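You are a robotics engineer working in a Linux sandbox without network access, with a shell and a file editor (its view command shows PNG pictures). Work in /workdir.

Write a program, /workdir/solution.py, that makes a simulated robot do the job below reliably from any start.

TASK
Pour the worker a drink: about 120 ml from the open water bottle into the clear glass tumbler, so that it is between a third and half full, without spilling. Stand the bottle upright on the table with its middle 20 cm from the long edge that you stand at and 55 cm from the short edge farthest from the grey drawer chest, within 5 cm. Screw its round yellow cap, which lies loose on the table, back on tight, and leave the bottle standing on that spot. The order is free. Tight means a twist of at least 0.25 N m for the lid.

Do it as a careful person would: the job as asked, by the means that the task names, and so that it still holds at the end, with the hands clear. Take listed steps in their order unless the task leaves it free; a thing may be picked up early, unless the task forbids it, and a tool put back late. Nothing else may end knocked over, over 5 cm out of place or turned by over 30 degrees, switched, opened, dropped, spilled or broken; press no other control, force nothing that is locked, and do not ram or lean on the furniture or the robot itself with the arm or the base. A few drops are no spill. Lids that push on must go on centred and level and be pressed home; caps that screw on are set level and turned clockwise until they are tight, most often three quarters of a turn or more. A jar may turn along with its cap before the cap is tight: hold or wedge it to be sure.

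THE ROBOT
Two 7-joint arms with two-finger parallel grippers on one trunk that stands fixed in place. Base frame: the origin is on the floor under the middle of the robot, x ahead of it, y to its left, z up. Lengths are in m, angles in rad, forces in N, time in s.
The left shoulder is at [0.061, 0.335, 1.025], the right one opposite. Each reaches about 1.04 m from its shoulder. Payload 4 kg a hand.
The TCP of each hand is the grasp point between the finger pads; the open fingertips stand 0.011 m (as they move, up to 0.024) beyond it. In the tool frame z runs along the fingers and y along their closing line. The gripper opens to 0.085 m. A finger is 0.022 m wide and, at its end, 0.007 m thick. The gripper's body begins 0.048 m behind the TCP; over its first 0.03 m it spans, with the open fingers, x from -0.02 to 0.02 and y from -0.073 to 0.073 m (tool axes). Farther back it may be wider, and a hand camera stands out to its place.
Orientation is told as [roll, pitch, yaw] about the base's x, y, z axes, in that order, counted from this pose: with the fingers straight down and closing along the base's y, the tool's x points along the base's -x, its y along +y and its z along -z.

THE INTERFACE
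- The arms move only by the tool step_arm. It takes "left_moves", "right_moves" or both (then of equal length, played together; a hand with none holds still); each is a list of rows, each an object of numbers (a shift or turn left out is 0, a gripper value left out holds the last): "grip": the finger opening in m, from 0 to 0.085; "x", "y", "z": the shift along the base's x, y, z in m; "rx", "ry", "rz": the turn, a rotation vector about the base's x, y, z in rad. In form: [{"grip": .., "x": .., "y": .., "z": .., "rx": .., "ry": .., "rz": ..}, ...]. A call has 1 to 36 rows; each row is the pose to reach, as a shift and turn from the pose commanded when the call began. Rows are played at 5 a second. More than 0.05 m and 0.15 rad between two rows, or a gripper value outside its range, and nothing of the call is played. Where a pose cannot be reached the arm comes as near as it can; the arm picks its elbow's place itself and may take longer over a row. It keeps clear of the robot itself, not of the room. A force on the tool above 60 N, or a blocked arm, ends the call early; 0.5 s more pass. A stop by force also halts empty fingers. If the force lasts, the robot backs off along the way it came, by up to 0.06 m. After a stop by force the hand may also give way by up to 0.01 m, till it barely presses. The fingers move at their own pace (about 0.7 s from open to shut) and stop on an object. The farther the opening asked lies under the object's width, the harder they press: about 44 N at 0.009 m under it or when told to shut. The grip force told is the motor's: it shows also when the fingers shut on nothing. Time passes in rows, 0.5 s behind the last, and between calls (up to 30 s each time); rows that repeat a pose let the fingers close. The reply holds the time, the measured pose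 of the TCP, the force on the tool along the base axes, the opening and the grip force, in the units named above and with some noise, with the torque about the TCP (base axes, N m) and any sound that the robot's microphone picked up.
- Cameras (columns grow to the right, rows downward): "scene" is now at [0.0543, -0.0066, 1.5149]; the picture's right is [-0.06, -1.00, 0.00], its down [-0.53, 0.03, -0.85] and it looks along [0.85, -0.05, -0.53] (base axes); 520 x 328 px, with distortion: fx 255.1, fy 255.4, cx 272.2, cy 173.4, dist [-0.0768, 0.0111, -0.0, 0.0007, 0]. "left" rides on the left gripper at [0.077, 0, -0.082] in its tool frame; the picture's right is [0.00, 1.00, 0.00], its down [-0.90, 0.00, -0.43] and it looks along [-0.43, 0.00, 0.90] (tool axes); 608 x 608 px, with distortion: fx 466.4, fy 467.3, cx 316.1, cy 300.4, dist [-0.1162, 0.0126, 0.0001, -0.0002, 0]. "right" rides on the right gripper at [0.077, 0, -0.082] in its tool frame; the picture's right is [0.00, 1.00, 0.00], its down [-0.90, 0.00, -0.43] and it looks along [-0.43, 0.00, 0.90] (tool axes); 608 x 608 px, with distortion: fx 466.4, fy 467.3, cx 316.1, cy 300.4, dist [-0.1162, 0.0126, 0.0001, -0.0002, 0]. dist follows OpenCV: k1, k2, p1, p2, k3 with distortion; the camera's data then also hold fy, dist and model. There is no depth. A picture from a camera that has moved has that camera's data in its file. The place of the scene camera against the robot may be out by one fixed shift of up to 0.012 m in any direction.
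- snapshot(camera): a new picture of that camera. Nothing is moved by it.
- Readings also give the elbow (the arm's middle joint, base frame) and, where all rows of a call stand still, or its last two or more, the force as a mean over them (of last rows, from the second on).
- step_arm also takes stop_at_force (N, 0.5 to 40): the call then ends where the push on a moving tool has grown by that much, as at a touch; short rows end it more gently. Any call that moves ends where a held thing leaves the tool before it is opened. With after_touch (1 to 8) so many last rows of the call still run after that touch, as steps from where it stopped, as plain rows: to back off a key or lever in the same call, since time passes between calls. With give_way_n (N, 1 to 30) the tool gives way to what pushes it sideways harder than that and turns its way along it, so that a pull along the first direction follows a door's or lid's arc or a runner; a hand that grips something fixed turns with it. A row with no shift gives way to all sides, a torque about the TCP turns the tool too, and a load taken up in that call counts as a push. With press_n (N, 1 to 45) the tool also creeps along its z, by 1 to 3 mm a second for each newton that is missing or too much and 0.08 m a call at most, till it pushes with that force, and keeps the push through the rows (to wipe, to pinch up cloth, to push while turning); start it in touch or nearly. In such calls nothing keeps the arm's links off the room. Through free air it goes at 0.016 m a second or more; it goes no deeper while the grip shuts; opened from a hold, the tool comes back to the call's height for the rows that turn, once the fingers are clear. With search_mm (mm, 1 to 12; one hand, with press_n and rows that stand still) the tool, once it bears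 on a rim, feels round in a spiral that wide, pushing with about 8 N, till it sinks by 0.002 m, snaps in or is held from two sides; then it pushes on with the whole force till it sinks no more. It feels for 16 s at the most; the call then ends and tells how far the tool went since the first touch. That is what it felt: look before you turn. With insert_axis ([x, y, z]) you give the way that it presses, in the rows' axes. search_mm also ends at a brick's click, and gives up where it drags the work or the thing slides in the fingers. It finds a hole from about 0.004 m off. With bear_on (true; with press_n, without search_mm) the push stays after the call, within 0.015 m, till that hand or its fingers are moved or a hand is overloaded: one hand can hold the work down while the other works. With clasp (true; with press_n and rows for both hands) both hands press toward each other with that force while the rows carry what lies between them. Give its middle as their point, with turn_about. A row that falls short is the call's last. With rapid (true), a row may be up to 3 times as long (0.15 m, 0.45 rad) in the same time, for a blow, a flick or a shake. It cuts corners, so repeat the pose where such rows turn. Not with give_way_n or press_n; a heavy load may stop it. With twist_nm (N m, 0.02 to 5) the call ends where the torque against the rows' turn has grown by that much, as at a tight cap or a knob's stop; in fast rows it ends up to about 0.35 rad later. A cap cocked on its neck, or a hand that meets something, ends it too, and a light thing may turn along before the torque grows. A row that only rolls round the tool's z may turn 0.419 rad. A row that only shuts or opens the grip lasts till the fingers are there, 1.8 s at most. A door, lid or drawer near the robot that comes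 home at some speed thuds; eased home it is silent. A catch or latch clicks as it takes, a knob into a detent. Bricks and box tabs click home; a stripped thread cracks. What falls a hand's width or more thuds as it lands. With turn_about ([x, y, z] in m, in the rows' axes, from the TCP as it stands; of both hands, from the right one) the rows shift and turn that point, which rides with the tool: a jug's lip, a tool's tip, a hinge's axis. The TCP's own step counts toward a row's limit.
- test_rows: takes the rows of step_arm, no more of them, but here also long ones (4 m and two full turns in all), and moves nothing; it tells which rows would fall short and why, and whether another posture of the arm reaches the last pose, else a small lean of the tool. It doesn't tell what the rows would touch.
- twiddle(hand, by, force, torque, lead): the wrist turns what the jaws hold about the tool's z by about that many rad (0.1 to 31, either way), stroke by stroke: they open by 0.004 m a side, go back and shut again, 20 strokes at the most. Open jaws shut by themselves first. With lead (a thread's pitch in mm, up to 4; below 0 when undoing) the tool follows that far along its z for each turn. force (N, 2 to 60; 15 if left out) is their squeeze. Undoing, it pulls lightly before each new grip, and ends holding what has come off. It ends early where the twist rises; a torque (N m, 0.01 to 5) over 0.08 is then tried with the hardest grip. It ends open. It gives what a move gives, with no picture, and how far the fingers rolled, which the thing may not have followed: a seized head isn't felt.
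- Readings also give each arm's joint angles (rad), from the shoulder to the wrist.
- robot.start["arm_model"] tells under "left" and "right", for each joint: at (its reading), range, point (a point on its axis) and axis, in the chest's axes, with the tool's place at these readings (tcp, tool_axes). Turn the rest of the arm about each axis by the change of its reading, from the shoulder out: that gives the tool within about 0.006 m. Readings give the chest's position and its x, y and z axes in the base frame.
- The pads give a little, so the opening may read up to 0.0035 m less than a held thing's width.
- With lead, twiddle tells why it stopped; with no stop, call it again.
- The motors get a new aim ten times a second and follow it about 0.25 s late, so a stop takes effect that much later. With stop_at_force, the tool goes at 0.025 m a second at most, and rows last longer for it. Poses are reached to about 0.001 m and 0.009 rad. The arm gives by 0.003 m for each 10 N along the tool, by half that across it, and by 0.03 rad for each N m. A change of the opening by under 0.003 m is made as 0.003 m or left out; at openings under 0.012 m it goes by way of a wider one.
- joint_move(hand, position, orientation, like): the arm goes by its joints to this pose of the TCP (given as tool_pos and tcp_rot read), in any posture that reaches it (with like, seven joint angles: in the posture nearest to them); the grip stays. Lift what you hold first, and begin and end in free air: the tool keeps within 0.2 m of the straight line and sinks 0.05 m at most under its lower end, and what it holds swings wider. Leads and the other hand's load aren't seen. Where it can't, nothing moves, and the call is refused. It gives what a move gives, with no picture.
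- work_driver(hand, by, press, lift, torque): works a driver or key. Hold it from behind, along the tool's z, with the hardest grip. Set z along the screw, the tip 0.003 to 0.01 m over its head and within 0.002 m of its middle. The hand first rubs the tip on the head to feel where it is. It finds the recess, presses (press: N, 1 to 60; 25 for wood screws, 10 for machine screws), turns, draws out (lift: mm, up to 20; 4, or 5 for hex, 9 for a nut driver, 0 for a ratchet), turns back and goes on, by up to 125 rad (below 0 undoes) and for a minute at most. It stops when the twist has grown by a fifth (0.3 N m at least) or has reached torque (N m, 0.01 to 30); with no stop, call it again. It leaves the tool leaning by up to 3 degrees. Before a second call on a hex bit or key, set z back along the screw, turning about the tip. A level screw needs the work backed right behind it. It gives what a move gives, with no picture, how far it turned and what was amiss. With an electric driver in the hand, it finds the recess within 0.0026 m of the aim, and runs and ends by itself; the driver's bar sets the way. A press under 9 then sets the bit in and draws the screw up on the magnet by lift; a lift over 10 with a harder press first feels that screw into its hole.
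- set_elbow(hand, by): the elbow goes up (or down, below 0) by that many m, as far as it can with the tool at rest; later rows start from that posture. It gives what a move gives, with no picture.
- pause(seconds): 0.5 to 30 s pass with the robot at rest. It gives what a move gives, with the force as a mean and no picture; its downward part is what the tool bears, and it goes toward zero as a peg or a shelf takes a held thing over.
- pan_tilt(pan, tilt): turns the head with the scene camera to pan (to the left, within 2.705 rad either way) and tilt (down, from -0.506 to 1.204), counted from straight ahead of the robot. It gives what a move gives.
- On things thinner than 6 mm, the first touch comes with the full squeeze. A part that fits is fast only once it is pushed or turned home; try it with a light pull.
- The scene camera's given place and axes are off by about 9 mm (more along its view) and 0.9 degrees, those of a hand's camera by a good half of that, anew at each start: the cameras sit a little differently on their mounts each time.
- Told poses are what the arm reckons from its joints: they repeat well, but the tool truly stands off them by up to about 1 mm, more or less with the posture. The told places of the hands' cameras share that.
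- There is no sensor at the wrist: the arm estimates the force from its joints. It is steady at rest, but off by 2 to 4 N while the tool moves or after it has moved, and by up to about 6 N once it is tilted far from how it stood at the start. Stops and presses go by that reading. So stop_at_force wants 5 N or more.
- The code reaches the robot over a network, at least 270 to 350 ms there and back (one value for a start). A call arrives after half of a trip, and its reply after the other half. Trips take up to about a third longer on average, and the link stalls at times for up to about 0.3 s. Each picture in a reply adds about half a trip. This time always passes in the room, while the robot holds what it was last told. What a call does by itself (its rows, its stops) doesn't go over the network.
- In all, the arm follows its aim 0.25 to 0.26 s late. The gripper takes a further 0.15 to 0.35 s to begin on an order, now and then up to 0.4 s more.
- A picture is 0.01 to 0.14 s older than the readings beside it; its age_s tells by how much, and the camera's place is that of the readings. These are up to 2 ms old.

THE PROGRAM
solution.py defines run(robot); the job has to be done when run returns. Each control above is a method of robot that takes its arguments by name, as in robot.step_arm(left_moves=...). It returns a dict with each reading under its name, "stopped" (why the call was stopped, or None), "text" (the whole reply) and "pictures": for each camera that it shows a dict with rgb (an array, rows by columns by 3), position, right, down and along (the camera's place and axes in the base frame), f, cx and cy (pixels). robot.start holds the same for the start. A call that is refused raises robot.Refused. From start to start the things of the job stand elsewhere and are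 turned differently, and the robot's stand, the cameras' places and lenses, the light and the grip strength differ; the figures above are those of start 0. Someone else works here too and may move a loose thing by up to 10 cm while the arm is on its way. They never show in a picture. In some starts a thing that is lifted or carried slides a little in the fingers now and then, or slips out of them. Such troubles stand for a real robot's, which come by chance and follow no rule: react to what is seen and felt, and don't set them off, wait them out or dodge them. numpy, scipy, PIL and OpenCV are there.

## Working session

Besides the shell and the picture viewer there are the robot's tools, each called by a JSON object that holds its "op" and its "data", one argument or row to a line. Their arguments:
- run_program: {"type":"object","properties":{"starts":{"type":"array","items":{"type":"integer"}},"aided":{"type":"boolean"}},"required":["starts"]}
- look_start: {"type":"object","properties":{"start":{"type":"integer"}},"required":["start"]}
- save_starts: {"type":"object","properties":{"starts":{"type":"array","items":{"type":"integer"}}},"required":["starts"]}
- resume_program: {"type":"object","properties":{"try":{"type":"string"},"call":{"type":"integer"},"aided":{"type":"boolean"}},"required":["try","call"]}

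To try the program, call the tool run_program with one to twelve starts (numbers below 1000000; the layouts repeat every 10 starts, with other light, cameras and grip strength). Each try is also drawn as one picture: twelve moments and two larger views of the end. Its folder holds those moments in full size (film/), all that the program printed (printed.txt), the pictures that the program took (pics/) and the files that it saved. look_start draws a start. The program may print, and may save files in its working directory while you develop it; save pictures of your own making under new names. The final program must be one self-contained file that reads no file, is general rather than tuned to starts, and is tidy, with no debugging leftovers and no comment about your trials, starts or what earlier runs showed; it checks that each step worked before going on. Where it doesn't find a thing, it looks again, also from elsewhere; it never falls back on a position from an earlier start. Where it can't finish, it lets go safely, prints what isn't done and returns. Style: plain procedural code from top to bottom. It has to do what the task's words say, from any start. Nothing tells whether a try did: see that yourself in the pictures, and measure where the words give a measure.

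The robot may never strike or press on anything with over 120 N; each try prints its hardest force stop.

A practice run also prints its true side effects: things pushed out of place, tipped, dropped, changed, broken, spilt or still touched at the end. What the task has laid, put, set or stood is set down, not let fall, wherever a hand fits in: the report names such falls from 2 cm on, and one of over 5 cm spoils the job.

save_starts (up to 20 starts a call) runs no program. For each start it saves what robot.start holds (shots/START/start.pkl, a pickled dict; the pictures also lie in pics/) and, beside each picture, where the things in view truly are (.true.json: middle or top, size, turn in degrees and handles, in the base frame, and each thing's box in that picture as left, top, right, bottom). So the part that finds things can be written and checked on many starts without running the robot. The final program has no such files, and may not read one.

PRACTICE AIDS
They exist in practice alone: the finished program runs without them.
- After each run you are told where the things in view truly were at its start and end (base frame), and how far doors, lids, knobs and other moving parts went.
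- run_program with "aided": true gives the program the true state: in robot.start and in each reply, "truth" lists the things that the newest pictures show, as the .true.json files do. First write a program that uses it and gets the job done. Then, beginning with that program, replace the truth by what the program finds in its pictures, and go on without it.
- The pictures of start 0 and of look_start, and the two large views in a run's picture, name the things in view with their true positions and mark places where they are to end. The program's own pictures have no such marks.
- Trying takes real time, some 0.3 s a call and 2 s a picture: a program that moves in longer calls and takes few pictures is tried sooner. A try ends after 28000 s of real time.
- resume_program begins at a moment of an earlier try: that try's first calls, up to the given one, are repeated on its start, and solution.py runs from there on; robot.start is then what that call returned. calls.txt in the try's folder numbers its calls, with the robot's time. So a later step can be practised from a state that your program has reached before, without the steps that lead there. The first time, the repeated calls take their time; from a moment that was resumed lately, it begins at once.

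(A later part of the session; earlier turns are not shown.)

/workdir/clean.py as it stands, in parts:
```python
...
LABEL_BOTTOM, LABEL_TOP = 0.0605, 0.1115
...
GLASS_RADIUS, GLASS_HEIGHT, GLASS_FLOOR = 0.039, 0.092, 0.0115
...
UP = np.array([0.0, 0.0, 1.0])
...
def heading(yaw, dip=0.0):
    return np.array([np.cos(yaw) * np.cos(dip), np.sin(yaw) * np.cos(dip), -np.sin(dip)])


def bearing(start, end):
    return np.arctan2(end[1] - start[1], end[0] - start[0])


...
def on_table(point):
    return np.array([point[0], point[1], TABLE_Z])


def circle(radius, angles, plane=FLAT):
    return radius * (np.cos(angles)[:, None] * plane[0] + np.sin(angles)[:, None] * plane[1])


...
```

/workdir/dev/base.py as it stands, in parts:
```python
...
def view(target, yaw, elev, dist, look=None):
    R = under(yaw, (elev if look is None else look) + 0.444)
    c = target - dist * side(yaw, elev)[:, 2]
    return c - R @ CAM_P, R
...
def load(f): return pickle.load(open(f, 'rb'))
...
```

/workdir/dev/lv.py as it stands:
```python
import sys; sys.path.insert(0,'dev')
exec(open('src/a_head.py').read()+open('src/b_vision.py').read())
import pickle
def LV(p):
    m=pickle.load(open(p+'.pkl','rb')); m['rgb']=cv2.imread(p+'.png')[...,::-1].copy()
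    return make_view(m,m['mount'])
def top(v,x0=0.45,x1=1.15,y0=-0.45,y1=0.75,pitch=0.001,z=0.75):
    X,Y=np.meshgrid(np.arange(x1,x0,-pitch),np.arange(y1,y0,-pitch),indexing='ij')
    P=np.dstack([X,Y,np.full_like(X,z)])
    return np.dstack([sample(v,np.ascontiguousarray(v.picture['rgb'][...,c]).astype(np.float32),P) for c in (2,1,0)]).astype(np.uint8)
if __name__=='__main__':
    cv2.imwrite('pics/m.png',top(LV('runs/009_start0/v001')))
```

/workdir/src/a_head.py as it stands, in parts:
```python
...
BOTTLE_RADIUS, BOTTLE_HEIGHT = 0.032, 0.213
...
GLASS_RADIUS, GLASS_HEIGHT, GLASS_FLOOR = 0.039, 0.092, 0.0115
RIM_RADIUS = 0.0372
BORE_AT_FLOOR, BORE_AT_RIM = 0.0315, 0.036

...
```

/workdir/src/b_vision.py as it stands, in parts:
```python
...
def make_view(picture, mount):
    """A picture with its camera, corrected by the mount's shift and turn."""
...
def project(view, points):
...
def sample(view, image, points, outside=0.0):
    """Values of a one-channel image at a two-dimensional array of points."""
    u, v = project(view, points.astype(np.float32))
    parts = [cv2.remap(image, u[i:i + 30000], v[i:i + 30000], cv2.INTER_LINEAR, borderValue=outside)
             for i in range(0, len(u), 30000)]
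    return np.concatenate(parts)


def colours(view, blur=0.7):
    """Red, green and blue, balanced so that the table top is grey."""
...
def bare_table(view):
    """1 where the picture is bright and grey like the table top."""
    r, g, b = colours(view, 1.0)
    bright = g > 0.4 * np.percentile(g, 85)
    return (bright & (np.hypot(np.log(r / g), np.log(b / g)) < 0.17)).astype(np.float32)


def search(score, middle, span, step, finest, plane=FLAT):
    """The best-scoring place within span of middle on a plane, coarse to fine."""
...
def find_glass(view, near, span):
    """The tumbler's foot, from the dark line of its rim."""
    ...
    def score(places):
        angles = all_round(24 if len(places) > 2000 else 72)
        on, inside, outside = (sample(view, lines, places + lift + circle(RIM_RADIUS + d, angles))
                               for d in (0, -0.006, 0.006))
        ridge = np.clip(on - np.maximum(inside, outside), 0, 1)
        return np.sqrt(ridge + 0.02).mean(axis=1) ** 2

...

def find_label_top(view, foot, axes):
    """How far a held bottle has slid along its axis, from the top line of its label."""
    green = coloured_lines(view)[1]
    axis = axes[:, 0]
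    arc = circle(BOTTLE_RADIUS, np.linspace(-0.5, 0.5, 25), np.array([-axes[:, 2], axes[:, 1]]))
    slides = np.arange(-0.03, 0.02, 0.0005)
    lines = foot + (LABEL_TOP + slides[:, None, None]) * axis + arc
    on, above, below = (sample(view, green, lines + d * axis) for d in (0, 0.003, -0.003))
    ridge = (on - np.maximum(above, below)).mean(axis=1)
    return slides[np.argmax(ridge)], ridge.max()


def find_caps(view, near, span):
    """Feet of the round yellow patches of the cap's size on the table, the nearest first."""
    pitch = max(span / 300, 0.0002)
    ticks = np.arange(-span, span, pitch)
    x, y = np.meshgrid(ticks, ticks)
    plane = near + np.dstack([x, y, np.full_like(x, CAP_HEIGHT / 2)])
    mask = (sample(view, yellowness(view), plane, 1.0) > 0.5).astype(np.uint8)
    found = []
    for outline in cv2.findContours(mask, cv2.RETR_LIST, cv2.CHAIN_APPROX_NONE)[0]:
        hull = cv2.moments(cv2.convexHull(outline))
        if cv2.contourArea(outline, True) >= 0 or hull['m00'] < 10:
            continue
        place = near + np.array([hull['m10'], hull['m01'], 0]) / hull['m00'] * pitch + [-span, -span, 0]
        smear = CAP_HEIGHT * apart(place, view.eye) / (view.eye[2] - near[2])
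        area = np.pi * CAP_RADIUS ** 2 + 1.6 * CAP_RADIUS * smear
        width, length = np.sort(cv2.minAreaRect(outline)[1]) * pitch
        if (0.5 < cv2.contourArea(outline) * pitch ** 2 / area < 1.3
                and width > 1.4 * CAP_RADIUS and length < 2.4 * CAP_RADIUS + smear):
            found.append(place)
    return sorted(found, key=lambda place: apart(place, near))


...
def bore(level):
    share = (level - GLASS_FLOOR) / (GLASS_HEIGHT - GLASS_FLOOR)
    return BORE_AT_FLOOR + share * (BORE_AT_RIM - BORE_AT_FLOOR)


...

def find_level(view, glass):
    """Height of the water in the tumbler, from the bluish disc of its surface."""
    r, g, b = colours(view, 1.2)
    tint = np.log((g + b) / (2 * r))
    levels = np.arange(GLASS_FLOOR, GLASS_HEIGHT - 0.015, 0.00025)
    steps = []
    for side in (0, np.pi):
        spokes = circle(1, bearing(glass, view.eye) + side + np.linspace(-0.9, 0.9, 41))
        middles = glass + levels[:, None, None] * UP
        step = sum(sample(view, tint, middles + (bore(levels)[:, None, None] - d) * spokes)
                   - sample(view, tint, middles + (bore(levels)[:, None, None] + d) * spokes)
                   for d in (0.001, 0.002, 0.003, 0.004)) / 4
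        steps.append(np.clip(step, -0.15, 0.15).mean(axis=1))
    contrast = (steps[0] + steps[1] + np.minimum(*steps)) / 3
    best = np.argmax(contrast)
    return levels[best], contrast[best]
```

```bash
cd /workdir; grep -E " l pour/carry" runs/011_start2/printed.txt | tail -7 | cut -c1-150; cat > /tmp/b.py <<'E'
exec(open('dev/lv.py').read().split("if __name__")[0])
def crop(p,s=2.0):
    v=LV(p); g=v.picture['state']['glass']; u,w=project(v,g+0.05*UP); u,w=int(u),int(w)
    im=v.picture['rgb'][w-100:w+100,u-76:u+76,::-1]
    return cv2.resize(im,None,fx=s,fy=s,interpolation=cv2.INTER_CUBIC)[::-1,::-1]
a=np.hstack([crop('runs/011_start1/v%03d'%n) for n in (30,42,45,50)])
b=np.hstack([crop('runs/010_start0/v%03d'%n) for n in (20,30,36,39)])
c=np.hstack([cv2.imread('runs/011_start1/v%03d.png'%n) for n in (19,1)])
cv2.imwrite('pics/m.png',np.vstack([a,b,c]))
E
python3 /tmp/b.py
```

```text
    87.8 l pour/carry_bottle/grasp_bottle/sight_bottle/travel/move  p[0.7087, -0.0137, 0.8353] F[-0.8, 2.2, 2.7] T-0.05 o0.0853 g0.1 q[0.4, 1.3, -0.1,
    89.4 l pour/carry_bottle/grasp_bottle/move  p[0.7189, -0.0225, 0.8346] F[0.1, 3.1, 4.4] T-0.34 o0.0853 g0.0 q[0.4, 1.3, -0.1, 1.8, 0.0, -1.5, 0.1]
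    92.9 l pour/carry_bottle/grasp_bottle/move  p[0.7716, -0.0499, 0.8354] F[-2.0, -0.2, 3.1] T0.18 o0.0853 g0.2 q[0.4, 1.3, -0.1, 1.5, 0.0, -1.3, 0.1
    94.5 l pour/carry_bottle/grasp_bottle/set_grip  p[0.7715, -0.0498, 0.8355] F[-1.0, 0.4, 2.6] T0.02 o0.0640 g0.0 q[0.4, 1.3, -0.1, 1.5, 0.1, -1.3, 
    95.9 l pour/carry_bottle/grasp_bottle/set_grip  p[0.7714, -0.0495, 0.8359] F[-2.2, 0.8, 3.3] T0.06 o0.0555 g30.2 q[0.4, 1.3, -0.1, 1.5, 0.1, -1.3,
    98.1 l pour/carry_bottle/move  p[0.7715, -0.0498, 0.8606] F[-1.0, 0.5, 1.0] T-0.04 o0.0588 g6.7 q[0.4, 1.2, -0.1, 1.6, 0.1, -1.3, 0.1]  
   100.9 l pour/carry_bottle/travel/move  p[0.738, -0.0953, 0.86] F[-1.1, 1.5, 0.0] T-0.01 o0.0588 g7.0 q[0.6, 1.3, -0.2, 1.5, -0.5, -1.3, 0.3]  
```

View /workdir/pics/m.png

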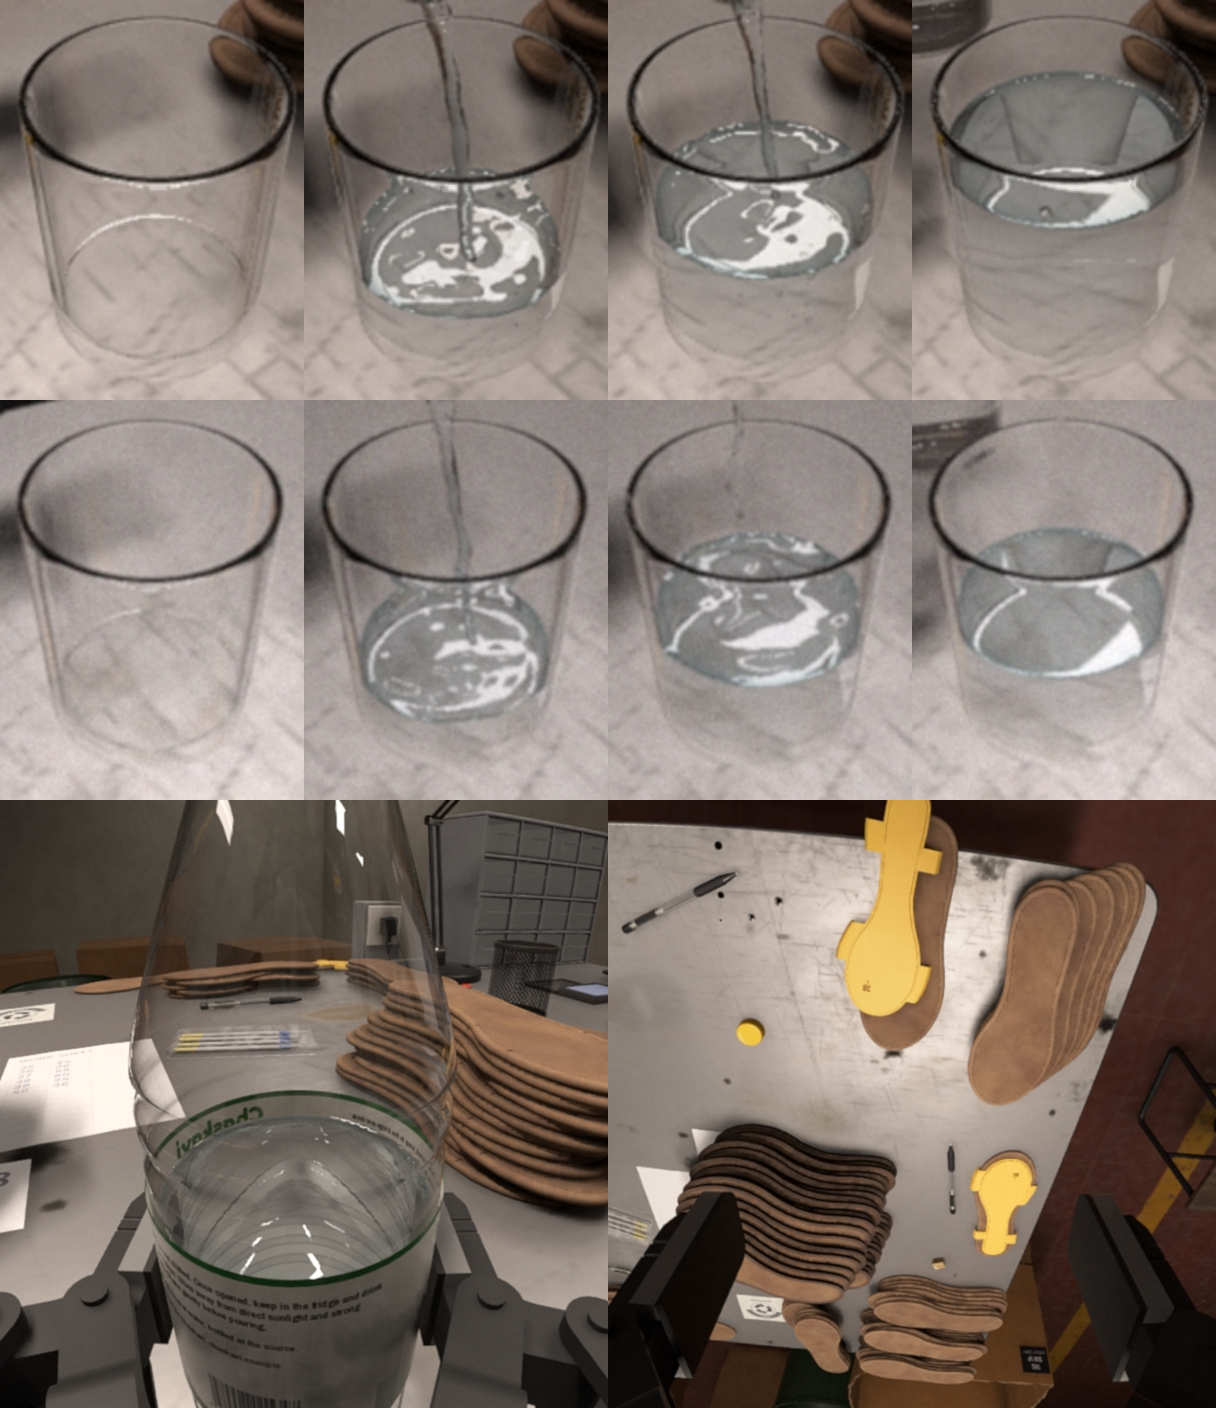

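```bash
cd /workdir; cat > dev/lev.py <<'E'
exec(open('dev/lv.py').read().split("if __name__")[0])
def unroll(v,glass,img,levels,angles,d):
    sp=circle(1,bearing(glass,v.eye)+angles)
    return sample(v,img,glass+levels[:,None,None]*UP+(bore(levels)[:,None,None]-d)*sp)
def feats(v):
    r,g,b=colours(v,0.8)
    return np.log(r+g+b), np.log((g+b)/(2*r))
if __name__=='__main__':
    rows=[]
    levels=np.arange(0.085,0.0,-0.00025); ang=np.linspace(-np.pi/2,1.5*np.pi,150)
    for run,ns in (('runs/011_start1',(30,39,40,41,42,43,45,50)),('runs/010_start0',(20,28,29,30,31,34,36,39))):
        L=[];T=[]
        for n in ns:
            v=LV(run+'/v%03d'%n); g=v.picture['state']['glass']
            lum,tint=feats(v)
            l=unroll(v,g,lum,levels,ang,0); t=unroll(v,g,tint,levels,ang,0)
            L.append(np.clip((l-np.median(l))*300+128,0,255)); T.append(np.clip(t*1200+100,0,255))
        rows+= [np.hstack(L),np.hstack(T)]
    cv2.imwrite('pics/m.png',np.vstack(rows).astype(np.uint8))
E
python3 dev/lev.py
```

```text
(no output)
```

View /workdir/pics/m.png

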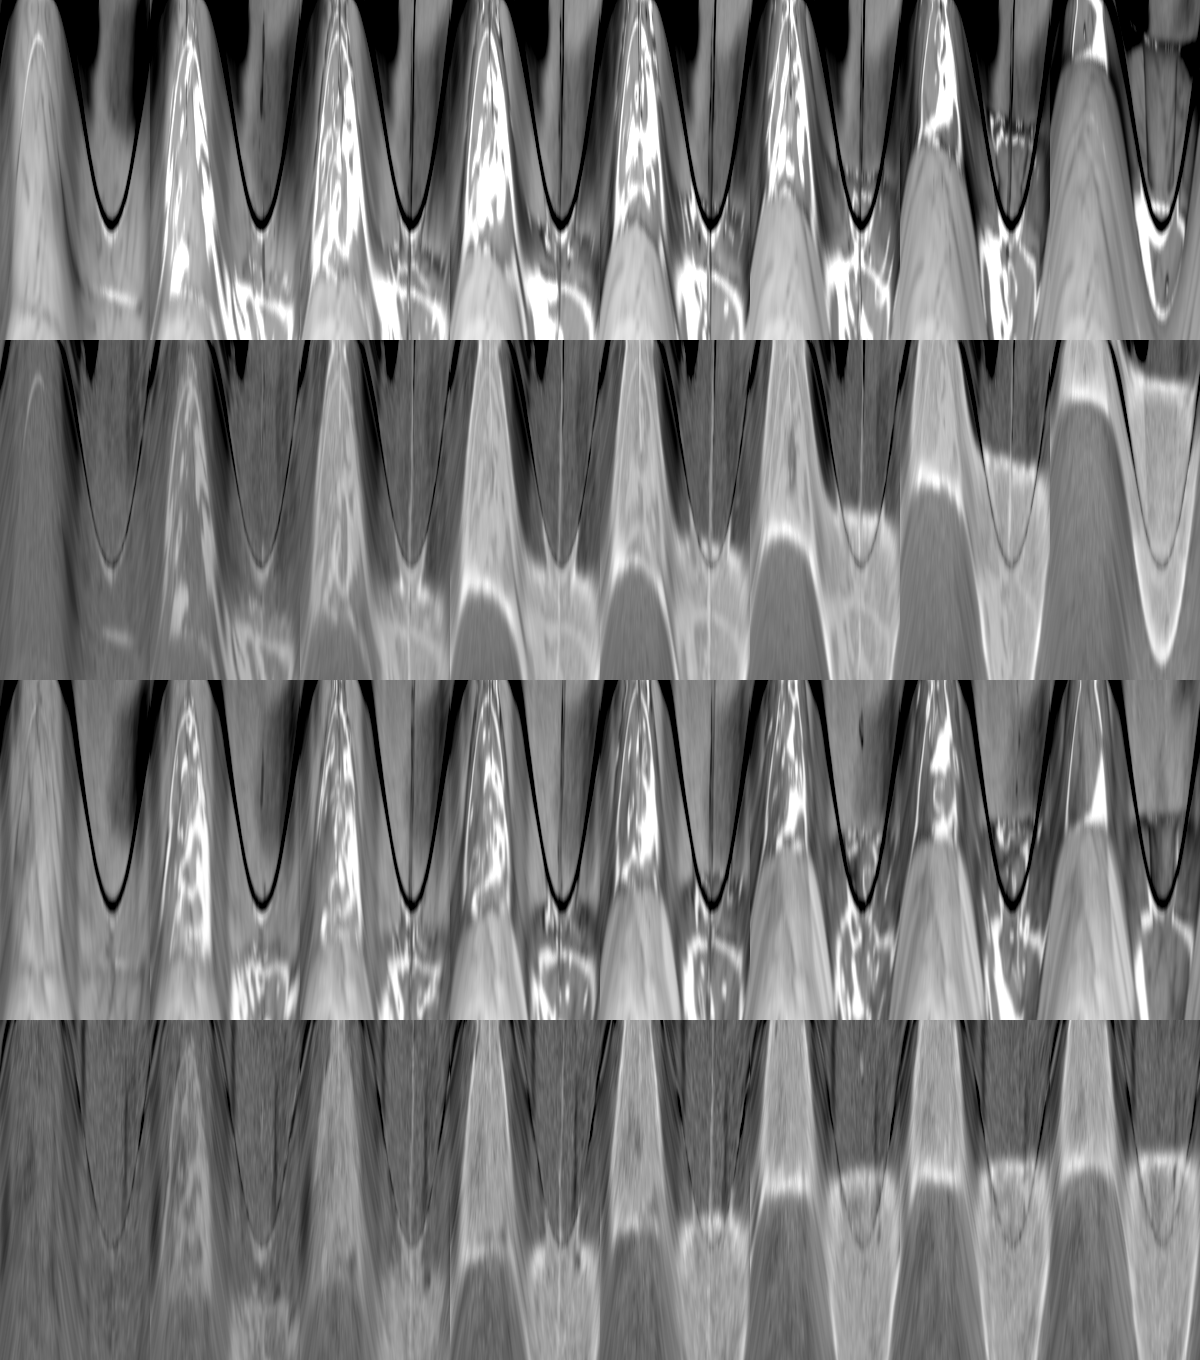

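```bash
cd /workdir; cat > /tmp/b.py <<'E'
exec(open('dev/lev.py').read().split("if __name__")[0])
def lev(v,glass,dr,half=0.9):
    r, g, b = colours(v, 1.0)
    tint = np.log((g + b) / (2 * r))
    levels = np.arange(GLASS_FLOOR, GLASS_HEIGHT - 0.01, 0.00025)
    steps=[]
    for side in (0,np.pi):
        ang=side+np.linspace(-half,half,41)
        ins=np.mean([unroll(v,glass,tint,levels,ang,-dr+d) for d in (0.001,0.002,0.003,0.004)],0)
        out=np.mean([unroll(v,glass,tint,levels,ang,-dr-d) for d in (0.001,0.002,0.003,0.004)],0)
        steps.append(np.clip(ins-out,-0.08,0.08).mean(1))
    c=(steps[0]+steps[1]+np.minimum(*steps))/3
    i=c.argmax(); far=np.abs(levels-levels[i])>0.008
    return levels[i],c[i],c[far].max(),levels[steps[0].argmax()],levels[steps[1].argmax()]
for run,ns in (('runs/011_start1',(26,30,38,39,40,41,42,43,44,45,46,47,48,50)),('runs/010_start0',(15,20,28,29,30,31,32,33,34,35,36,37,39))):
    for n in ns:
        v=LV(run+'/v%03d'%n); g=v.picture['state']['glass']
        print(n,' | '.join('%.4f %.3f %.3f n%.4f f%.4f'%lev(v,g,dr) for dr in (0.002,0.003,0.004)))
E
python3 /tmp/b.py
```

```text
Traceback (most recent call last):
  File "/tmp/b.py", line 1, in <module>
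    exec(open('dev/lev.py').read().split("if __name__")[0])
    ~~~~^^^^^^^^^^^^^^^^^^^^^^^^^^^^^^^^^^^^^^^^^^^^^^^^^^^
  File "<string>", line 1
    exec(open('dev/lv.py').read().split("
                                        ^
SyntaxError: unterminated string literal (detected at line 1)
```

```bash
cd /workdir; cat > dev/lv.py <<'E'
exec(open('/workdir/src/a_head.py').read()+open('/workdir/src/b_vision.py').read())
import pickle, glob
np.set_printoptions(precision=4,suppress=True,linewidth=200)
def LV(p):
    p=p.replace('.pkl','')
    m=pickle.load(open(p+'.pkl','rb')); m['rgb']=cv2.imread(p+'.png')[...,::-1].copy()
    return make_view(m,m['mount'])
def views(pattern,where=''):
    for p in sorted(glob.glob(pattern+'/v*.pkl')):
        if where in pickle.load(open(p,'rb'))['where']:
            yield p[5:-4],LV(p)
def top(v,x0=0.45,x1=1.15,y0=-0.45,y1=0.75,pitch=0.001,z=0.75):
    X,Y=np.meshgrid(np.arange(x1,x0,-pitch),np.arange(y1,y0,-pitch),indexing='ij')
    P=np.dstack([X,Y,np.full_like(X,z)])
    return np.dstack([sample(v,np.ascontiguousarray(v.picture['rgb'][...,c]).astype(np.float32),P) for c in (2,1,0)]).astype(np.uint8)
def unroll(v,glass,img,levels,angles,d):
    sp=circle(1,bearing(glass,v.eye)+angles)
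    return sample(v,img,glass+levels[:,None,None]*UP+(bore(levels)[:,None,None]-d)*sp)
E
rm dev/lev.py; sed -i "1s/.*/exec(open('dev\/lv.py').read())/" /tmp/b.py; python3 /tmp/b.py
```

```text
26 0.0120 0.008 0.008 n0.0733 f0.0120 | 0.0745 0.008 0.007 n0.0743 f0.0115 | 0.0753 0.008 0.006 n0.0375 f0.0748
30 0.0738 0.009 0.005 n0.0740 f0.0793 | 0.0753 0.010 0.005 n0.0745 f0.0783 | 0.0763 0.010 0.005 n0.0763 f0.0773
38 0.0270 0.016 0.007 n0.0248 f0.0115 | 0.0265 0.017 0.006 n0.0263 f0.0785 | 0.0260 0.016 0.006 n0.0278 f0.0775
39 0.0118 0.018 0.009 n0.0118 f0.0118 | 0.0115 0.017 0.008 n0.0135 f0.0115 | 0.0120 0.016 0.007 n0.0150 f0.0115
40 0.0233 0.024 0.014 n0.0173 f0.0238 | 0.0218 0.024 0.014 n0.0185 f0.0225 | 0.0208 0.025 0.015 n0.0203 f0.0213
41 0.0253 0.042 0.007 n0.0225 f0.0265 | 0.0250 0.051 0.006 n0.0238 f0.0255 | 0.0248 0.053 0.007 n0.0253 f0.0245
42 0.0318 0.032 0.010 n0.0288 f0.0333 | 0.0320 0.041 0.010 n0.0300 f0.0323 | 0.0315 0.044 0.010 n0.0315 f0.0315
43 0.0390 0.046 0.013 n0.0363 f0.0408 | 0.0390 0.062 0.011 n0.0378 f0.0400 | 0.0390 0.068 0.010 n0.0393 f0.0390
44 0.0453 0.047 0.012 n0.0430 f0.0470 | 0.0455 0.059 0.012 n0.0445 f0.0460 | 0.0455 0.061 0.010 n0.0458 f0.0453
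45 0.0520 0.045 0.009 n0.0493 f0.0538 | 0.0523 0.059 0.010 n0.0508 f0.0530 | 0.0520 0.065 0.010 n0.0520 f0.0520
46 0.0593 0.053 0.009 n0.0568 f0.0605 | 0.0593 0.067 0.010 n0.0583 f0.0598 | 0.0590 0.069 0.011 n0.0595 f0.0590
47 0.0653 0.044 0.008 n0.0625 f0.0668 | 0.0655 0.060 0.008 n0.0635 f0.0660 | 0.0653 0.065 0.007 n0.0648 f0.0653
48 0.0705 0.049 0.005 n0.0680 f0.0720 | 0.0708 0.065 0.005 n0.0695 f0.0713 | 0.0705 0.070 0.005 n0.0708 f0.0705
50 0.0728 0.062 0.007 n0.0713 f0.0740 | 0.0728 0.075 0.006 n0.0725 f0.0733 | 0.0730 0.072 0.006 n0.0738 f0.0725
15 0.0513 0.003 0.003 n0.0588 f0.0145 | 0.0133 0.003 0.003 n0.0595 f0.0135 | 0.0128 0.004 0.002 n0.0600 f0.0125
20 0.0545 0.003 0.002 n0.0600 f0.0138 | 0.0538 0.003 0.002 n0.0610 f0.0128 | 0.0533 0.003 0.003 n0.0620 f0.0118
28 0.0160 0.016 0.007 n0.0188 f0.0135 | 0.0158 0.011 0.007 n0.0205 f0.0125 | 0.0255 0.010 0.008 n0.0218 f0.0115
29 0.0268 0.013 0.012 n0.0213 f0.0158 | 0.0258 0.013 0.009 n0.0230 f0.0150 | 0.0253 0.014 0.008 n0.0250 f0.0140
30 0.0278 0.031 0.004 n0.0273 f0.0280 | 0.0278 0.031 0.007 n0.0290 f0.0270 | 0.0273 0.027 0.011 n0.0305 f0.0258
31 0.0348 0.045 0.005 n0.0345 f0.0350 | 0.0350 0.043 0.006 n0.0360 f0.0343 | 0.0350 0.036 0.006 n0.0373 f0.0333
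32 0.0403 0.056 0.005 n0.0395 f0.0405 | 0.0400 0.057 0.005 n0.0410 f0.0395 | 0.0398 0.049 0.005 n0.0423 f0.0388
33 0.0430 0.060 0.004 n0.0420 f0.0435 | 0.0428 0.062 0.004 n0.0433 f0.0425 | 0.0428 0.054 0.005 n0.0448 f0.0418
34 0.0455 0.049 0.005 n0.0435 f0.0465 | 0.0453 0.055 0.005 n0.0448 f0.0455 | 0.0450 0.053 0.005 n0.0460 f0.0445
35 0.0478 0.044 0.003 n0.0465 f0.0488 | 0.0480 0.048 0.004 n0.0480 f0.0478 | 0.0480 0.044 0.004 n0.0495 f0.0470
36 0.0478 0.053 0.004 n0.0460 f0.0488 | 0.0478 0.060 0.005 n0.0475 f0.0480 | 0.0475 0.058 0.005 n0.0488 f0.0470
37 0.0498 0.049 0.004 n0.0500 f0.0498 | 0.0498 0.044 0.003 n0.0513 f0.0488 | 0.0495 0.035 0.004 n0.0528 f0.0480
39 0.0500 0.059 0.005 n0.0493 f0.0508 | 0.0500 0.061 0.006 n0.0508 f0.0498 | 0.0503 0.052 0.007 n0.0520 f0.0490
```

```bash
cd /workdir; cat > /tmp/b.py <<'E'
exec(open('dev/lv.py').read())
for p in ('runs/010_start0/v008','runs/010_start0/v039','runs/011_start1/v007','runs/011_start1/v050','runs/011_start2/v022','runs/010_start0/v002','runs/011_start1/v002','runs/011_start2/v023'):
    v=LV(p); t=on_table(v.picture['truth']['tumbler']['centre'])
    g,q=find_glass(v,t,0.03)
    s=g+GLASS_HEIGHT*UP-v.eye; s/=-s[2]
    res=[find_glass(v,g+d*s,0.002) for d in np.arange(-0.016,0.0161,0.002)]
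    b=max(res,key=lambda r:r[1])
    print(p[5:],(g-t)*1000,round(q,2),(b[0]-t)*1000,np.round([r[1] for r in res],2))
E
python3 /tmp/b.py
```

```text
010_start0/v008 [1.5   0.875 0.   ] 0.4 [-2.5397 -4.0867  6.    ] [0.38 0.45 0.48 0.57 0.59 0.6  0.56 0.47 0.4  0.34 0.29 0.26 0.24 0.24 0.23 0.23 0.23]
010_start0/v039 [1.25  0.875 0.   ] 0.33 [-4.1812 -5.8012  8.    ] [0.28 0.35 0.41 0.5  0.55 0.53 0.46 0.4  0.33 0.27 0.22 0.23 0.24 0.23 0.22 0.21 0.19]
011_start1/v007 [0.625 6.5   0.   ] 0.29 [-5.8686 -5.0804 12.    ] [0.48 0.53 0.55 0.49 0.38 0.33 0.33 0.31 0.29 0.26 0.24 0.23 0.22 0.22 0.22 0.22 0.24]
011_start1/v050 [0.625 6.5   0.   ] 0.24 [-6.2846 -5.2735 12.    ] [0.37 0.38 0.38 0.32 0.26 0.25 0.26 0.25 0.24 0.2  0.21 0.2  0.2  0.18 0.18 0.17 0.17]
011_start2/v022 [ 0.25 -4.75  0.  ] 0.22 [ -7.6643 -14.8717  12.    ] [0.34 0.41 0.45 0.44 0.39 0.28 0.25 0.24 0.22 0.2  0.2  0.22 0.22 0.23 0.22 0.21 0.2 ]
010_start0/v002 [ 3.375 -0.5    0.   ] 0.51 [-6.5029  0.7113 16.    ] [0.7  0.7  0.69 0.67 0.65 0.63 0.59 0.56 0.51 0.46 0.41 0.35 0.3  0.29 0.27 0.26 0.24]
011_start1/v002 [2.25 1.5  0.  ] 0.41 [-5.0693  4.9834 16.    ] [0.8  0.78 0.75 0.7  0.65 0.6  0.54 0.48 0.41 0.34 0.33 0.31 0.29 0.28 0.26 0.25 0.24]
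011_start2/v023 [-3.75 -6.75  0.  ] 0.37 [-13.0132  -3.8145  16.    ] [0.69 0.67 0.65 0.61 0.57 0.53 0.48 0.43 0.37 0.33 0.31 0.3  0.28 0.27 0.26 0.24 0.23]
```

```bash
cd /workdir; cat > /tmp/b.py <<'E'
exec(open('dev/lv.py').read())
import json
S=set()
for f in glob.glob('shots/*/pics/*.true.json'):
    t=json.load(open(f)); t=t if isinstance(t,list) else t.get('things',t)
    for x in t:
        if x['name'] in('tumbler','water bottle','lid'): S.add((x['name'],tuple(x['size']),x['centre'][2]))
print(S)
for p in ('runs/010_start0/v008','runs/010_start0/v039','runs/011_start1/v007','runs/011_start1/v050','runs/011_start2/v022','runs/010_start0/v002','runs/011_start1/v002','runs/011_start1/v004','runs/011_start2/v023'):
    v=LV(p); t=on_table(v.picture['truth']['tumbler']['centre'])
    res=[]
    for RIM_RADIUS in np.arange(0.037,0.0411,0.0004):
        res.append(find_glass(v,t,0.02)+(RIM_RADIUS,))
    b=max(res,key=lambda r:r[1])
    print(p[5:],round(b[2],4),(b[0]-t)*1000,np.round([r[1] for r in res],2))
E
python3 /tmp/b.py
```

```text
{('tumbler', (0.08, 0.078, 0.092), 0.796), ('water bottle', (0.064, 0.064, 0.213), 0.856)}
010_start0/v008 0.039 [2.3751 2.75   0.    ] [0.37 0.43 0.5  0.57 0.6  0.6  0.58 0.53 0.47 0.43 0.39]
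010_start0/v039 0.039 [2.3751 2.625  0.    ] [0.3  0.36 0.42 0.47 0.53 0.56 0.53 0.46 0.4  0.35 0.29]
011_start1/v007 0.0402 [4.125 7.875 0.   ] [0.28 0.3  0.32 0.33 0.33 0.36 0.45 0.53 0.56 0.54 0.49]
011_start1/v050 0.041 [5.125 6.75  0.   ] [0.22 0.25 0.26 0.26 0.25 0.25 0.3  0.35 0.38 0.38 0.38]
011_start2/v022 0.0402 [ 2.75  -2.125  0.   ] [0.21 0.23 0.24 0.25 0.29 0.37 0.43 0.46 0.46 0.42 0.36]
010_start0/v002 0.0386 [ 3.375 -0.25   0.   ] [0.45 0.56 0.64 0.68 0.7  0.7  0.65 0.58 0.49 0.36 0.29]
011_start1/v002 0.039 [2.5   1.875 0.   ] [0.34 0.49 0.62 0.73 0.79 0.82 0.8  0.73 0.63 0.5  0.36]
011_start1/v004 0.0394 [0.875 2.    0.   ] [0.32 0.36 0.4  0.54 0.68 0.77 0.8  0.77 0.68 0.5  0.39]
011_start2/v023 0.039 [-3.7499 -6.625   0.    ] [0.32 0.43 0.54 0.63 0.68 0.71 0.69 0.65 0.58 0.48 0.36]
```

```bash
cd /workdir; cat dev/tv.py | head -20; ls runs/004_start0/*.pkl | xargs -n1 basename | tr '\n' ' '; python3 - <<'E'
import pickle,numpy as np
for n in ('empty0','empty1','empty2','empty3','full0','full1','full2','full3'):
    p=pickle.load(open('/workdir/runs/004_start0/%s.pkl'%n,'rb')); print(n,np.round(p['position'],3),np.round(p['along'],2))
E
```

```text
import pickle, time, sys, glob, json
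exec(open('src/a_head.py').read()); exec(open('src/b_vision.py').read())
np.set_printoptions(precision=1, suppress=True, linewidth=160)
def V(f):
    p = pickle.load(open(f + '.pkl', 'rb')); return make_view(p, np.zeros(6))
DBG=False
empty0.pkl empty1.pkl empty2.pkl empty3.pkl full0.pkl full1.pkl full2.pkl full3.pkl held.pkl lifted.pkl lpour62.pkl lpour71.pkl lpour80.pkl lpour89.pkl post.pkl pour62.pkl pour65.pkl pour68.pkl pour71.pkl pour74.pkl pour77.pkl pour80.pkl pour83.pkl pour86.pkl pour89.pkl pre.pkl empty0 [ 0.564 -0.215  0.954] [ 0.68  0.14 -0.72]
empty1 [ 0.526 -0.223  0.903] [ 0.86  0.18 -0.48]
empty2 [ 0.5   -0.228  0.807] [ 0.98  0.2  -0.05]
empty3 [ 0.509 -0.227  0.861] [ 0.94  0.2  -0.29]
full0 [ 0.564 -0.214  0.953] [ 0.68  0.14 -0.72]
full1 [ 0.525 -0.224  0.9  ] [ 0.86  0.18 -0.48]
full2 [ 0.5   -0.228  0.808] [ 0.98  0.19 -0.05]
full3 [ 0.509 -0.227  0.861] [ 0.94  0.2  -0.29]
```

```bash
cd /workdir; cat > /tmp/b.py <<'E'
exec(open('dev/lv.py').read())
out=[]
for n in ('empty2','full2'):
    v=make_view(pickle.load(open('runs/004_start0/%s.pkl'%n,'rb')),np.zeros(6))
    g=np.array([0.714,-0.185,0.75]); lat=heading(bearing(v.eye,g)-np.pi/2)
    p=0.00016
    Z,S=np.meshgrid(np.arange(0.105,-0.012,-p),np.arange(-0.048,0.048,p),indexing='ij')
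    P=g+Z[...,None]*UP+S[...,None]*lat
    im=np.dstack([sample(v,np.ascontiguousarray(v.picture['rgb'][...,c]).astype(np.float32),P) for c in (2,1,0)])
    im=np.clip(255*(im/200)**0.7,0,255).astype(np.uint8).copy()
    for z in np.arange(0,0.101,0.01):
        y=int((0.105-z)/p); cv2.line(im,(0,y),(14,y),(0,0,255),1); cv2.line(im,(292,y),(308,y),(0,0,255),1)
    for s in np.arange(-0.04,0.041,0.005):
        x=int((s+0.048)/p)
        for y in (0,350,715): cv2.line(im,(x,y),(x,y+12),(0,0,255),1)
    out.append(im)
cv2.imwrite('pics/m.png',np.hstack(out))
E
python3 /tmp/b.py
```

```text
(no output)
```

View /workdir/pics/m.png

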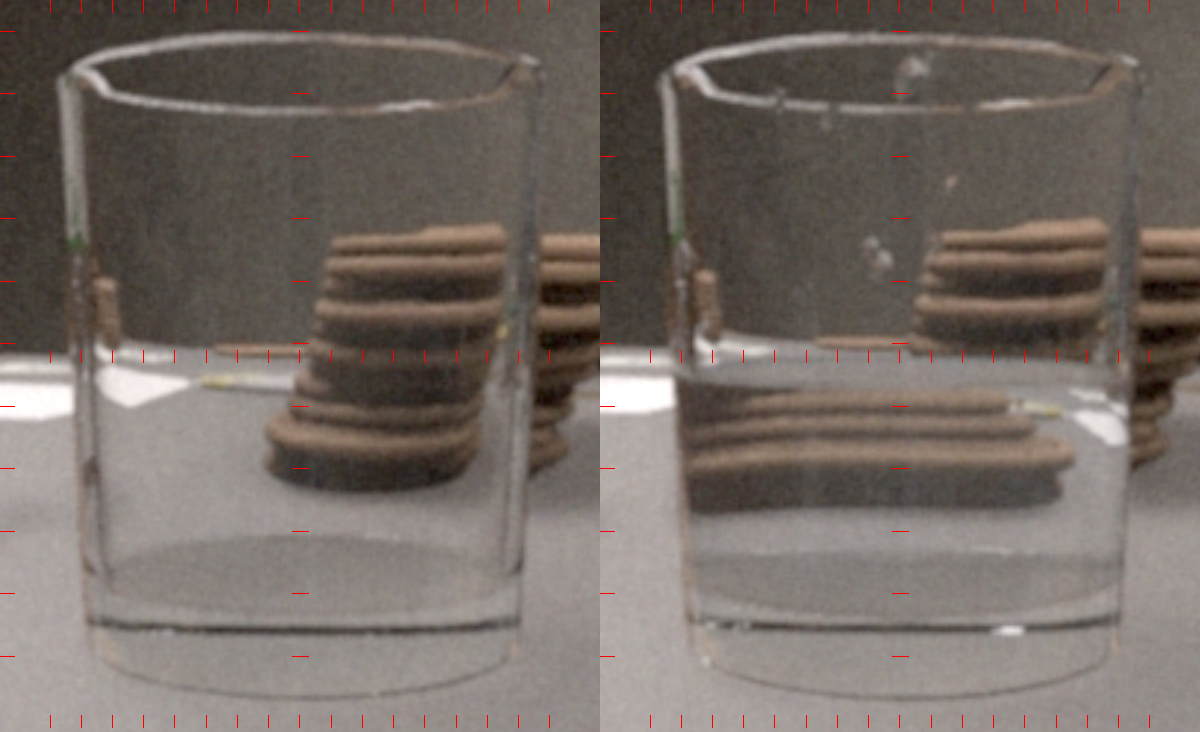

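```bash
cd /workdir; cat > dev/inhand.py <<'E'
import sys,glob,pickle,numpy as np
for run in sys.argv[1:]:
    last=None; out=[]
    for p in sorted(glob.glob(run+'/v*.pkl')):
        m=pickle.load(open(p,'rb')); t=m['truth'].get('water bottle')
        if t and m['state']['hold'] is not None:
            h=min(m['tools'],key=lambda h:np.linalg.norm(m['tools'][h][0]-t['centre']) + (1 if abs(m['tools'][h][1][2,2])>0.5 else 0))
            pl,ax=m['tools'][h]; q=ax.T@(np.array(t['centre'])-pl)*1000
            if last is None or np.linalg.norm(q-last)>2: out.append('%s %s %s tilt %.0f/%s'%(p[-8:-4],h[0],np.round(q,1),np.degrees(m['state']['tilt']),t['tilt'])); last=q
    print(run,' | '.join(out))
E
python3 dev/inhand.py runs/010_start0 runs/011_start?
cat > /tmp/b.py <<'E'
exec(open('dev/lv.py').read())
for n,v in [x for r in ('runs/010_start0','runs/011_start?') for x in views(r) if x[1].picture['where'].endswith(('grasp_bottle','secure'))][::2]:
    m=v.picture
    place,axes=m['tools'][m['hand']]; foot=place+axes@m['state']['hold']
    r,g,b=np.log(colours(v,1.0)); axis=axes[:,0]
    s=n
    for img in (g-0.7*r-0.3*b, -g, -r, g-1.3*r):
        arc = circle(0.032, np.linspace(-.5, .5, 25), np.array([-axes[:, 2], axes[:, 1]]))
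        slides = np.arange(-0.03, 0.02, 0.00025)
        lines = foot + (LABEL_TOP + slides[:, None, None]) * axis + arc
        on, above, below = (sample(v, img, lines + d * axis) for d in (0, 0.0025, -0.0025))
        ridge = np.median(on - np.maximum(above, below),axis=1); i=ridge.argmax()
        far=np.abs(slides-slides[i])>0.003
        s+=' | %.4f %.2f %.2f'%(slides[i],ridge[i],ridge[far].max())
    print(s)
E
python3 /tmp/b.py
```

```text
runs/010_start0 v011 l [21.1 -0.3 -3.2] tilt 0/0
runs/011_start1 v010 l [22.1 -0.8 -0.8] tilt 0/0 | v034 l [21.2  0.7  0.3] tilt 78/78 | v049 l [17.5 -0.  -2.1] tilt 0/2
runs/011_start2 v011 l [21.1 -0.7  0.3] tilt 0/0
010_start0/v011 | -0.0020 0.47 0.00 | -0.0020 0.60 0.11 | -0.0020 1.14 0.09 | -0.0020 0.88 0.03
010_start0/v013 | -0.0010 0.43 0.00 | -0.0010 0.60 0.09 | -0.0010 1.15 0.09 | -0.0010 0.82 0.03
010_start0/v040 | -0.0010 0.28 0.00 | -0.0012 0.37 0.11 | -0.0010 0.67 0.10 | -0.0010 0.56 0.04
010_start0/v045 | 0.0010 0.49 0.00 | 0.0010 0.64 0.07 | 0.0010 1.11 0.08 | 0.0013 0.84 0.02
010_start0/v051 | 0.0028 0.52 0.01 | 0.0028 0.64 0.05 | 0.0028 1.21 0.02 | 0.0028 0.94 0.00
010_start0/v057 | 0.0018 0.54 0.00 | 0.0018 0.66 0.08 | 0.0018 1.21 0.09 | 0.0018 0.95 0.04
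010_start0/v063 | 0.0020 0.57 0.01 | 0.0020 0.62 0.07 | 0.0020 1.25 0.08 | 0.0020 1.02 0.03
011_start1/v013 | 0.0008 0.00 0.00 | 0.0143 0.02 0.01 | 0.0145 0.02 0.01 | -0.0150 0.01 0.01
011_start1/v019 | 0.0005 0.00 0.00 | 0.0148 0.03 0.01 | 0.0148 0.02 0.01 | 0.0143 0.01 0.01
011_start1/v023 | 0.0008 0.01 0.00 | -0.0140 0.03 0.01 | -0.0140 0.02 0.01 | 0.0008 0.03 0.01
011_start1/v049 | -0.0067 0.00 0.00 | 0.0095 0.03 0.02 | 0.0095 0.06 0.02 | 0.0095 0.02 0.01
011_start2/v012 | -0.0015 0.42 0.00 | -0.0015 0.55 0.03 | -0.0015 1.06 0.04 | -0.0015 0.81 0.02
```

```bash
cd /workdir; python3 - <<'E'
b=open('src/b_vision.py').read()
i=b.index('def find_label_top'); j=b.index('def find_caps')
b=b[:i]+'''def find_label_top(view, foot, axes):
    """How far a held bottle has slid along its axis, from the dark green line on top of its label."""
    r, g, _ = np.log(colours(view, 1.5))
    green = g - 1.3 * r
    axis = axes[:, 0]
    arc = circle(BOTTLE_RADIUS, np.linspace(-0.6, 0.6, 25), np.array([-axes[:, 2], axes[:, 1]]))

    def score(places):
        on, above, below = (sample(view, green, places + arc + d * axis) for d in (0, 0.0025, -0.0025))
        return np.clip(on - np.maximum(above, below), 0, 0.4).mean(axis=1)

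    place, quality = search(score, foot + LABEL_TOP * axis, 0.018, 0.0005, 0.0005, axes.T[:2])
    return (place - foot) @ axis - LABEL_TOP, quality


'''+b[j:]
i=b.index('def find_level')
b=b[:i]+'''def find_level(view, glass):
    """Height of the water in the tumbler, from the bluish disc of its surface."""
    r, g, b = colours(view, 1.0)
    tint = np.log((g + b) / (2 * r))
    levels = np.arange(GLASS_FLOOR, GLASS_HEIGHT - 0.01, 0.00025)
    middles = glass + levels[:, None, None] * UP
    radii = bore(levels)[:, None, None] + GLASS_WALL
    steps = []
    for side in (0, np.pi):
        spokes = circle(1, bearing(glass, view.eye) + side + np.linspace(-0.9, 0.9, 41))
        step = np.mean([sample(view, tint, middles + (radii - d) * spokes)
                        - sample(view, tint, middles + (radii + d) * spokes)
                        for d in (0.001, 0.002, 0.003, 0.004)], axis=0)
        steps.append(np.clip(step, -0.08, 0.08).mean(axis=1))
    contrast = (steps[0] + steps[1] + np.minimum(*steps)) / 3
    best = np.argmax(contrast)
    return levels[best], contrast[best]
'''
b=b.replace("circle(RIM_RADIUS + d","circle(GLASS_RADIUS + d")
open('src/b_vision.py','w').write(b)
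a=open('src/a_head.py').read()
a=a.replace("RIM_RADIUS = 0.0372\nBORE_AT_FLOOR, BORE_AT_RIM = 0.0315, 0.036","BORE_AT_FLOOR, BORE_AT_RIM, GLASS_WALL = 0.0315, 0.036, 0.003")
open('src/a_head.py','w').write(a)
E
cat > /tmp/b.py <<'E'
exec(open('dev/lv.py').read())
for n,v in [x for r in ('runs/010_start0','runs/011_start?') for x in views(r) if x[1].picture['where'].endswith(('grasp_bottle','secure'))][::2]:
    m=v.picture
    place,axes=m['tools'][m['hand']]; foot=place+axes@m['state']['hold']
    print(n,'%.4f %.2f'%find_label_top(v,foot,axes),'false %.2f'%find_label_top(v,foot+0.025*axes[:,0],axes)[1],'%.2f'%find_label_top(v,foot-0.025*axes[:,0],axes)[1])
for n,v in [x for r in ('runs/010_start0','runs/011_start?') for x in views(r,'look_round')][:12]:
    table=bare_table(v); offsets = np.arange(-0.25, 0.45, 0.003); lengths = np.linspace(-0.22, 0.22, 60)
    lines = on_table(v.eye) + offsets[:, None, None] * heading(0) + lengths[None, :, None] * heading(np.pi/2)
    share = sample(v, table, lines, 0.5).mean(axis=1)
    step = np.convolve(share, np.r_[np.ones(4), -np.ones(4)] / 4, 'valid'); i=step.argmax()
    far=np.abs(np.arange(len(step))-i)>5
    print(n,v.eye,round(v.eye[0]+offsets[i+3],3),step[i].round(2),step[far].max().round(2), find_glass(v,np.array([0.75,v.eye[1],0.75]),0.3))
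E
python3 /tmp/b.py
```

```text
010_start0/v011 -0.0010 0.34 false 0.12 0.07
010_start0/v013 -0.0005 0.32 false 0.11 0.07
010_start0/v040 -0.0005 0.33 false 0.10 0.06
010_start0/v045 0.0015 0.27 false 0.11 0.03
010_start0/v051 0.0030 0.27 false 0.10 0.02
010_start0/v057 0.0020 0.29 false 0.11 0.02
010_start0/v063 0.0020 0.28 false 0.10 0.02
011_start1/v013 0.0010 0.30 false 0.14 0.04
011_start1/v019 0.0015 0.30 false 0.15 0.03
011_start1/v023 0.0015 0.29 false 0.13 0.03
011_start1/v049 -0.0055 0.29 false 0.13 0.16
011_start2/v012 -0.0010 0.40 false 0.12 0.07
010_start0/v001 [0.4395 0.3929 1.2356] 0.592 0.61 0.09 (array([0.6184, 0.5193, 0.75  ]), 0.1721886843442917)
010_start0/v002 [ 0.4574 -0.1602  1.2631] 0.603 0.99 0.03 (array([ 0.7175, -0.1853,  0.75  ]), 0.6970654129981995)
011_start1/v001 [0.4399 0.3911 1.2345] 0.499 0.57 0.12 (array([0.5387, 0.5112, 0.75  ]), 0.1767893135547638)
011_start1/v002 [ 0.4578 -0.1603  1.2636] 0.499 0.87 0.04 (array([ 0.6575, -0.2452,  0.75  ]), 0.8172121047973633)
011_start1/v003 [0.4877 0.1889 1.2056] 0.721 0.11 0.1 (array([0.8971, 0.2033, 0.75  ]), 0.14694266021251678)
011_start1/v004 [ 0.5075 -0.312   1.1763] 0.504 0.06 0.06 (array([ 0.6558, -0.2449,  0.75  ]), 0.765213668346405)
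011_start1/v005 [0.4679 0.5519 1.1756] 0.728 0.1 0.09 (array([0.6935, 0.8476, 0.75  ]), 0.10239233076572418)
011_start1/v006 [ 0.5205 -0.0705  1.1699] 0.61 0.21 0.1 (array([ 0.6593, -0.2483,  0.75  ]), 0.8503541946411133)
011_start1/v051 [ 0.4575 -0.1596  1.2628] 0.502 0.62 0.1 (array([ 0.6574, -0.2455,  0.75  ]), 0.6373769640922546)
011_start1/v053 [ 0.4576 -0.1593  1.2628] 0.502 0.64 0.11 (array([ 0.6574, -0.245 ,  0.75  ]), 0.6197630763053894)
011_start1/v055 [ 0.4573 -0.1606  1.2636] 0.501 0.66 0.12 (array([ 0.6574, -0.2452,  0.75  ]), 0.6438950896263123)
011_start1/v057 [ 0.4578 -0.1601  1.2631] 0.502 0.65 0.12 (array([ 0.6575, -0.2448,  0.75  ]), 0.6362472176551819)
```

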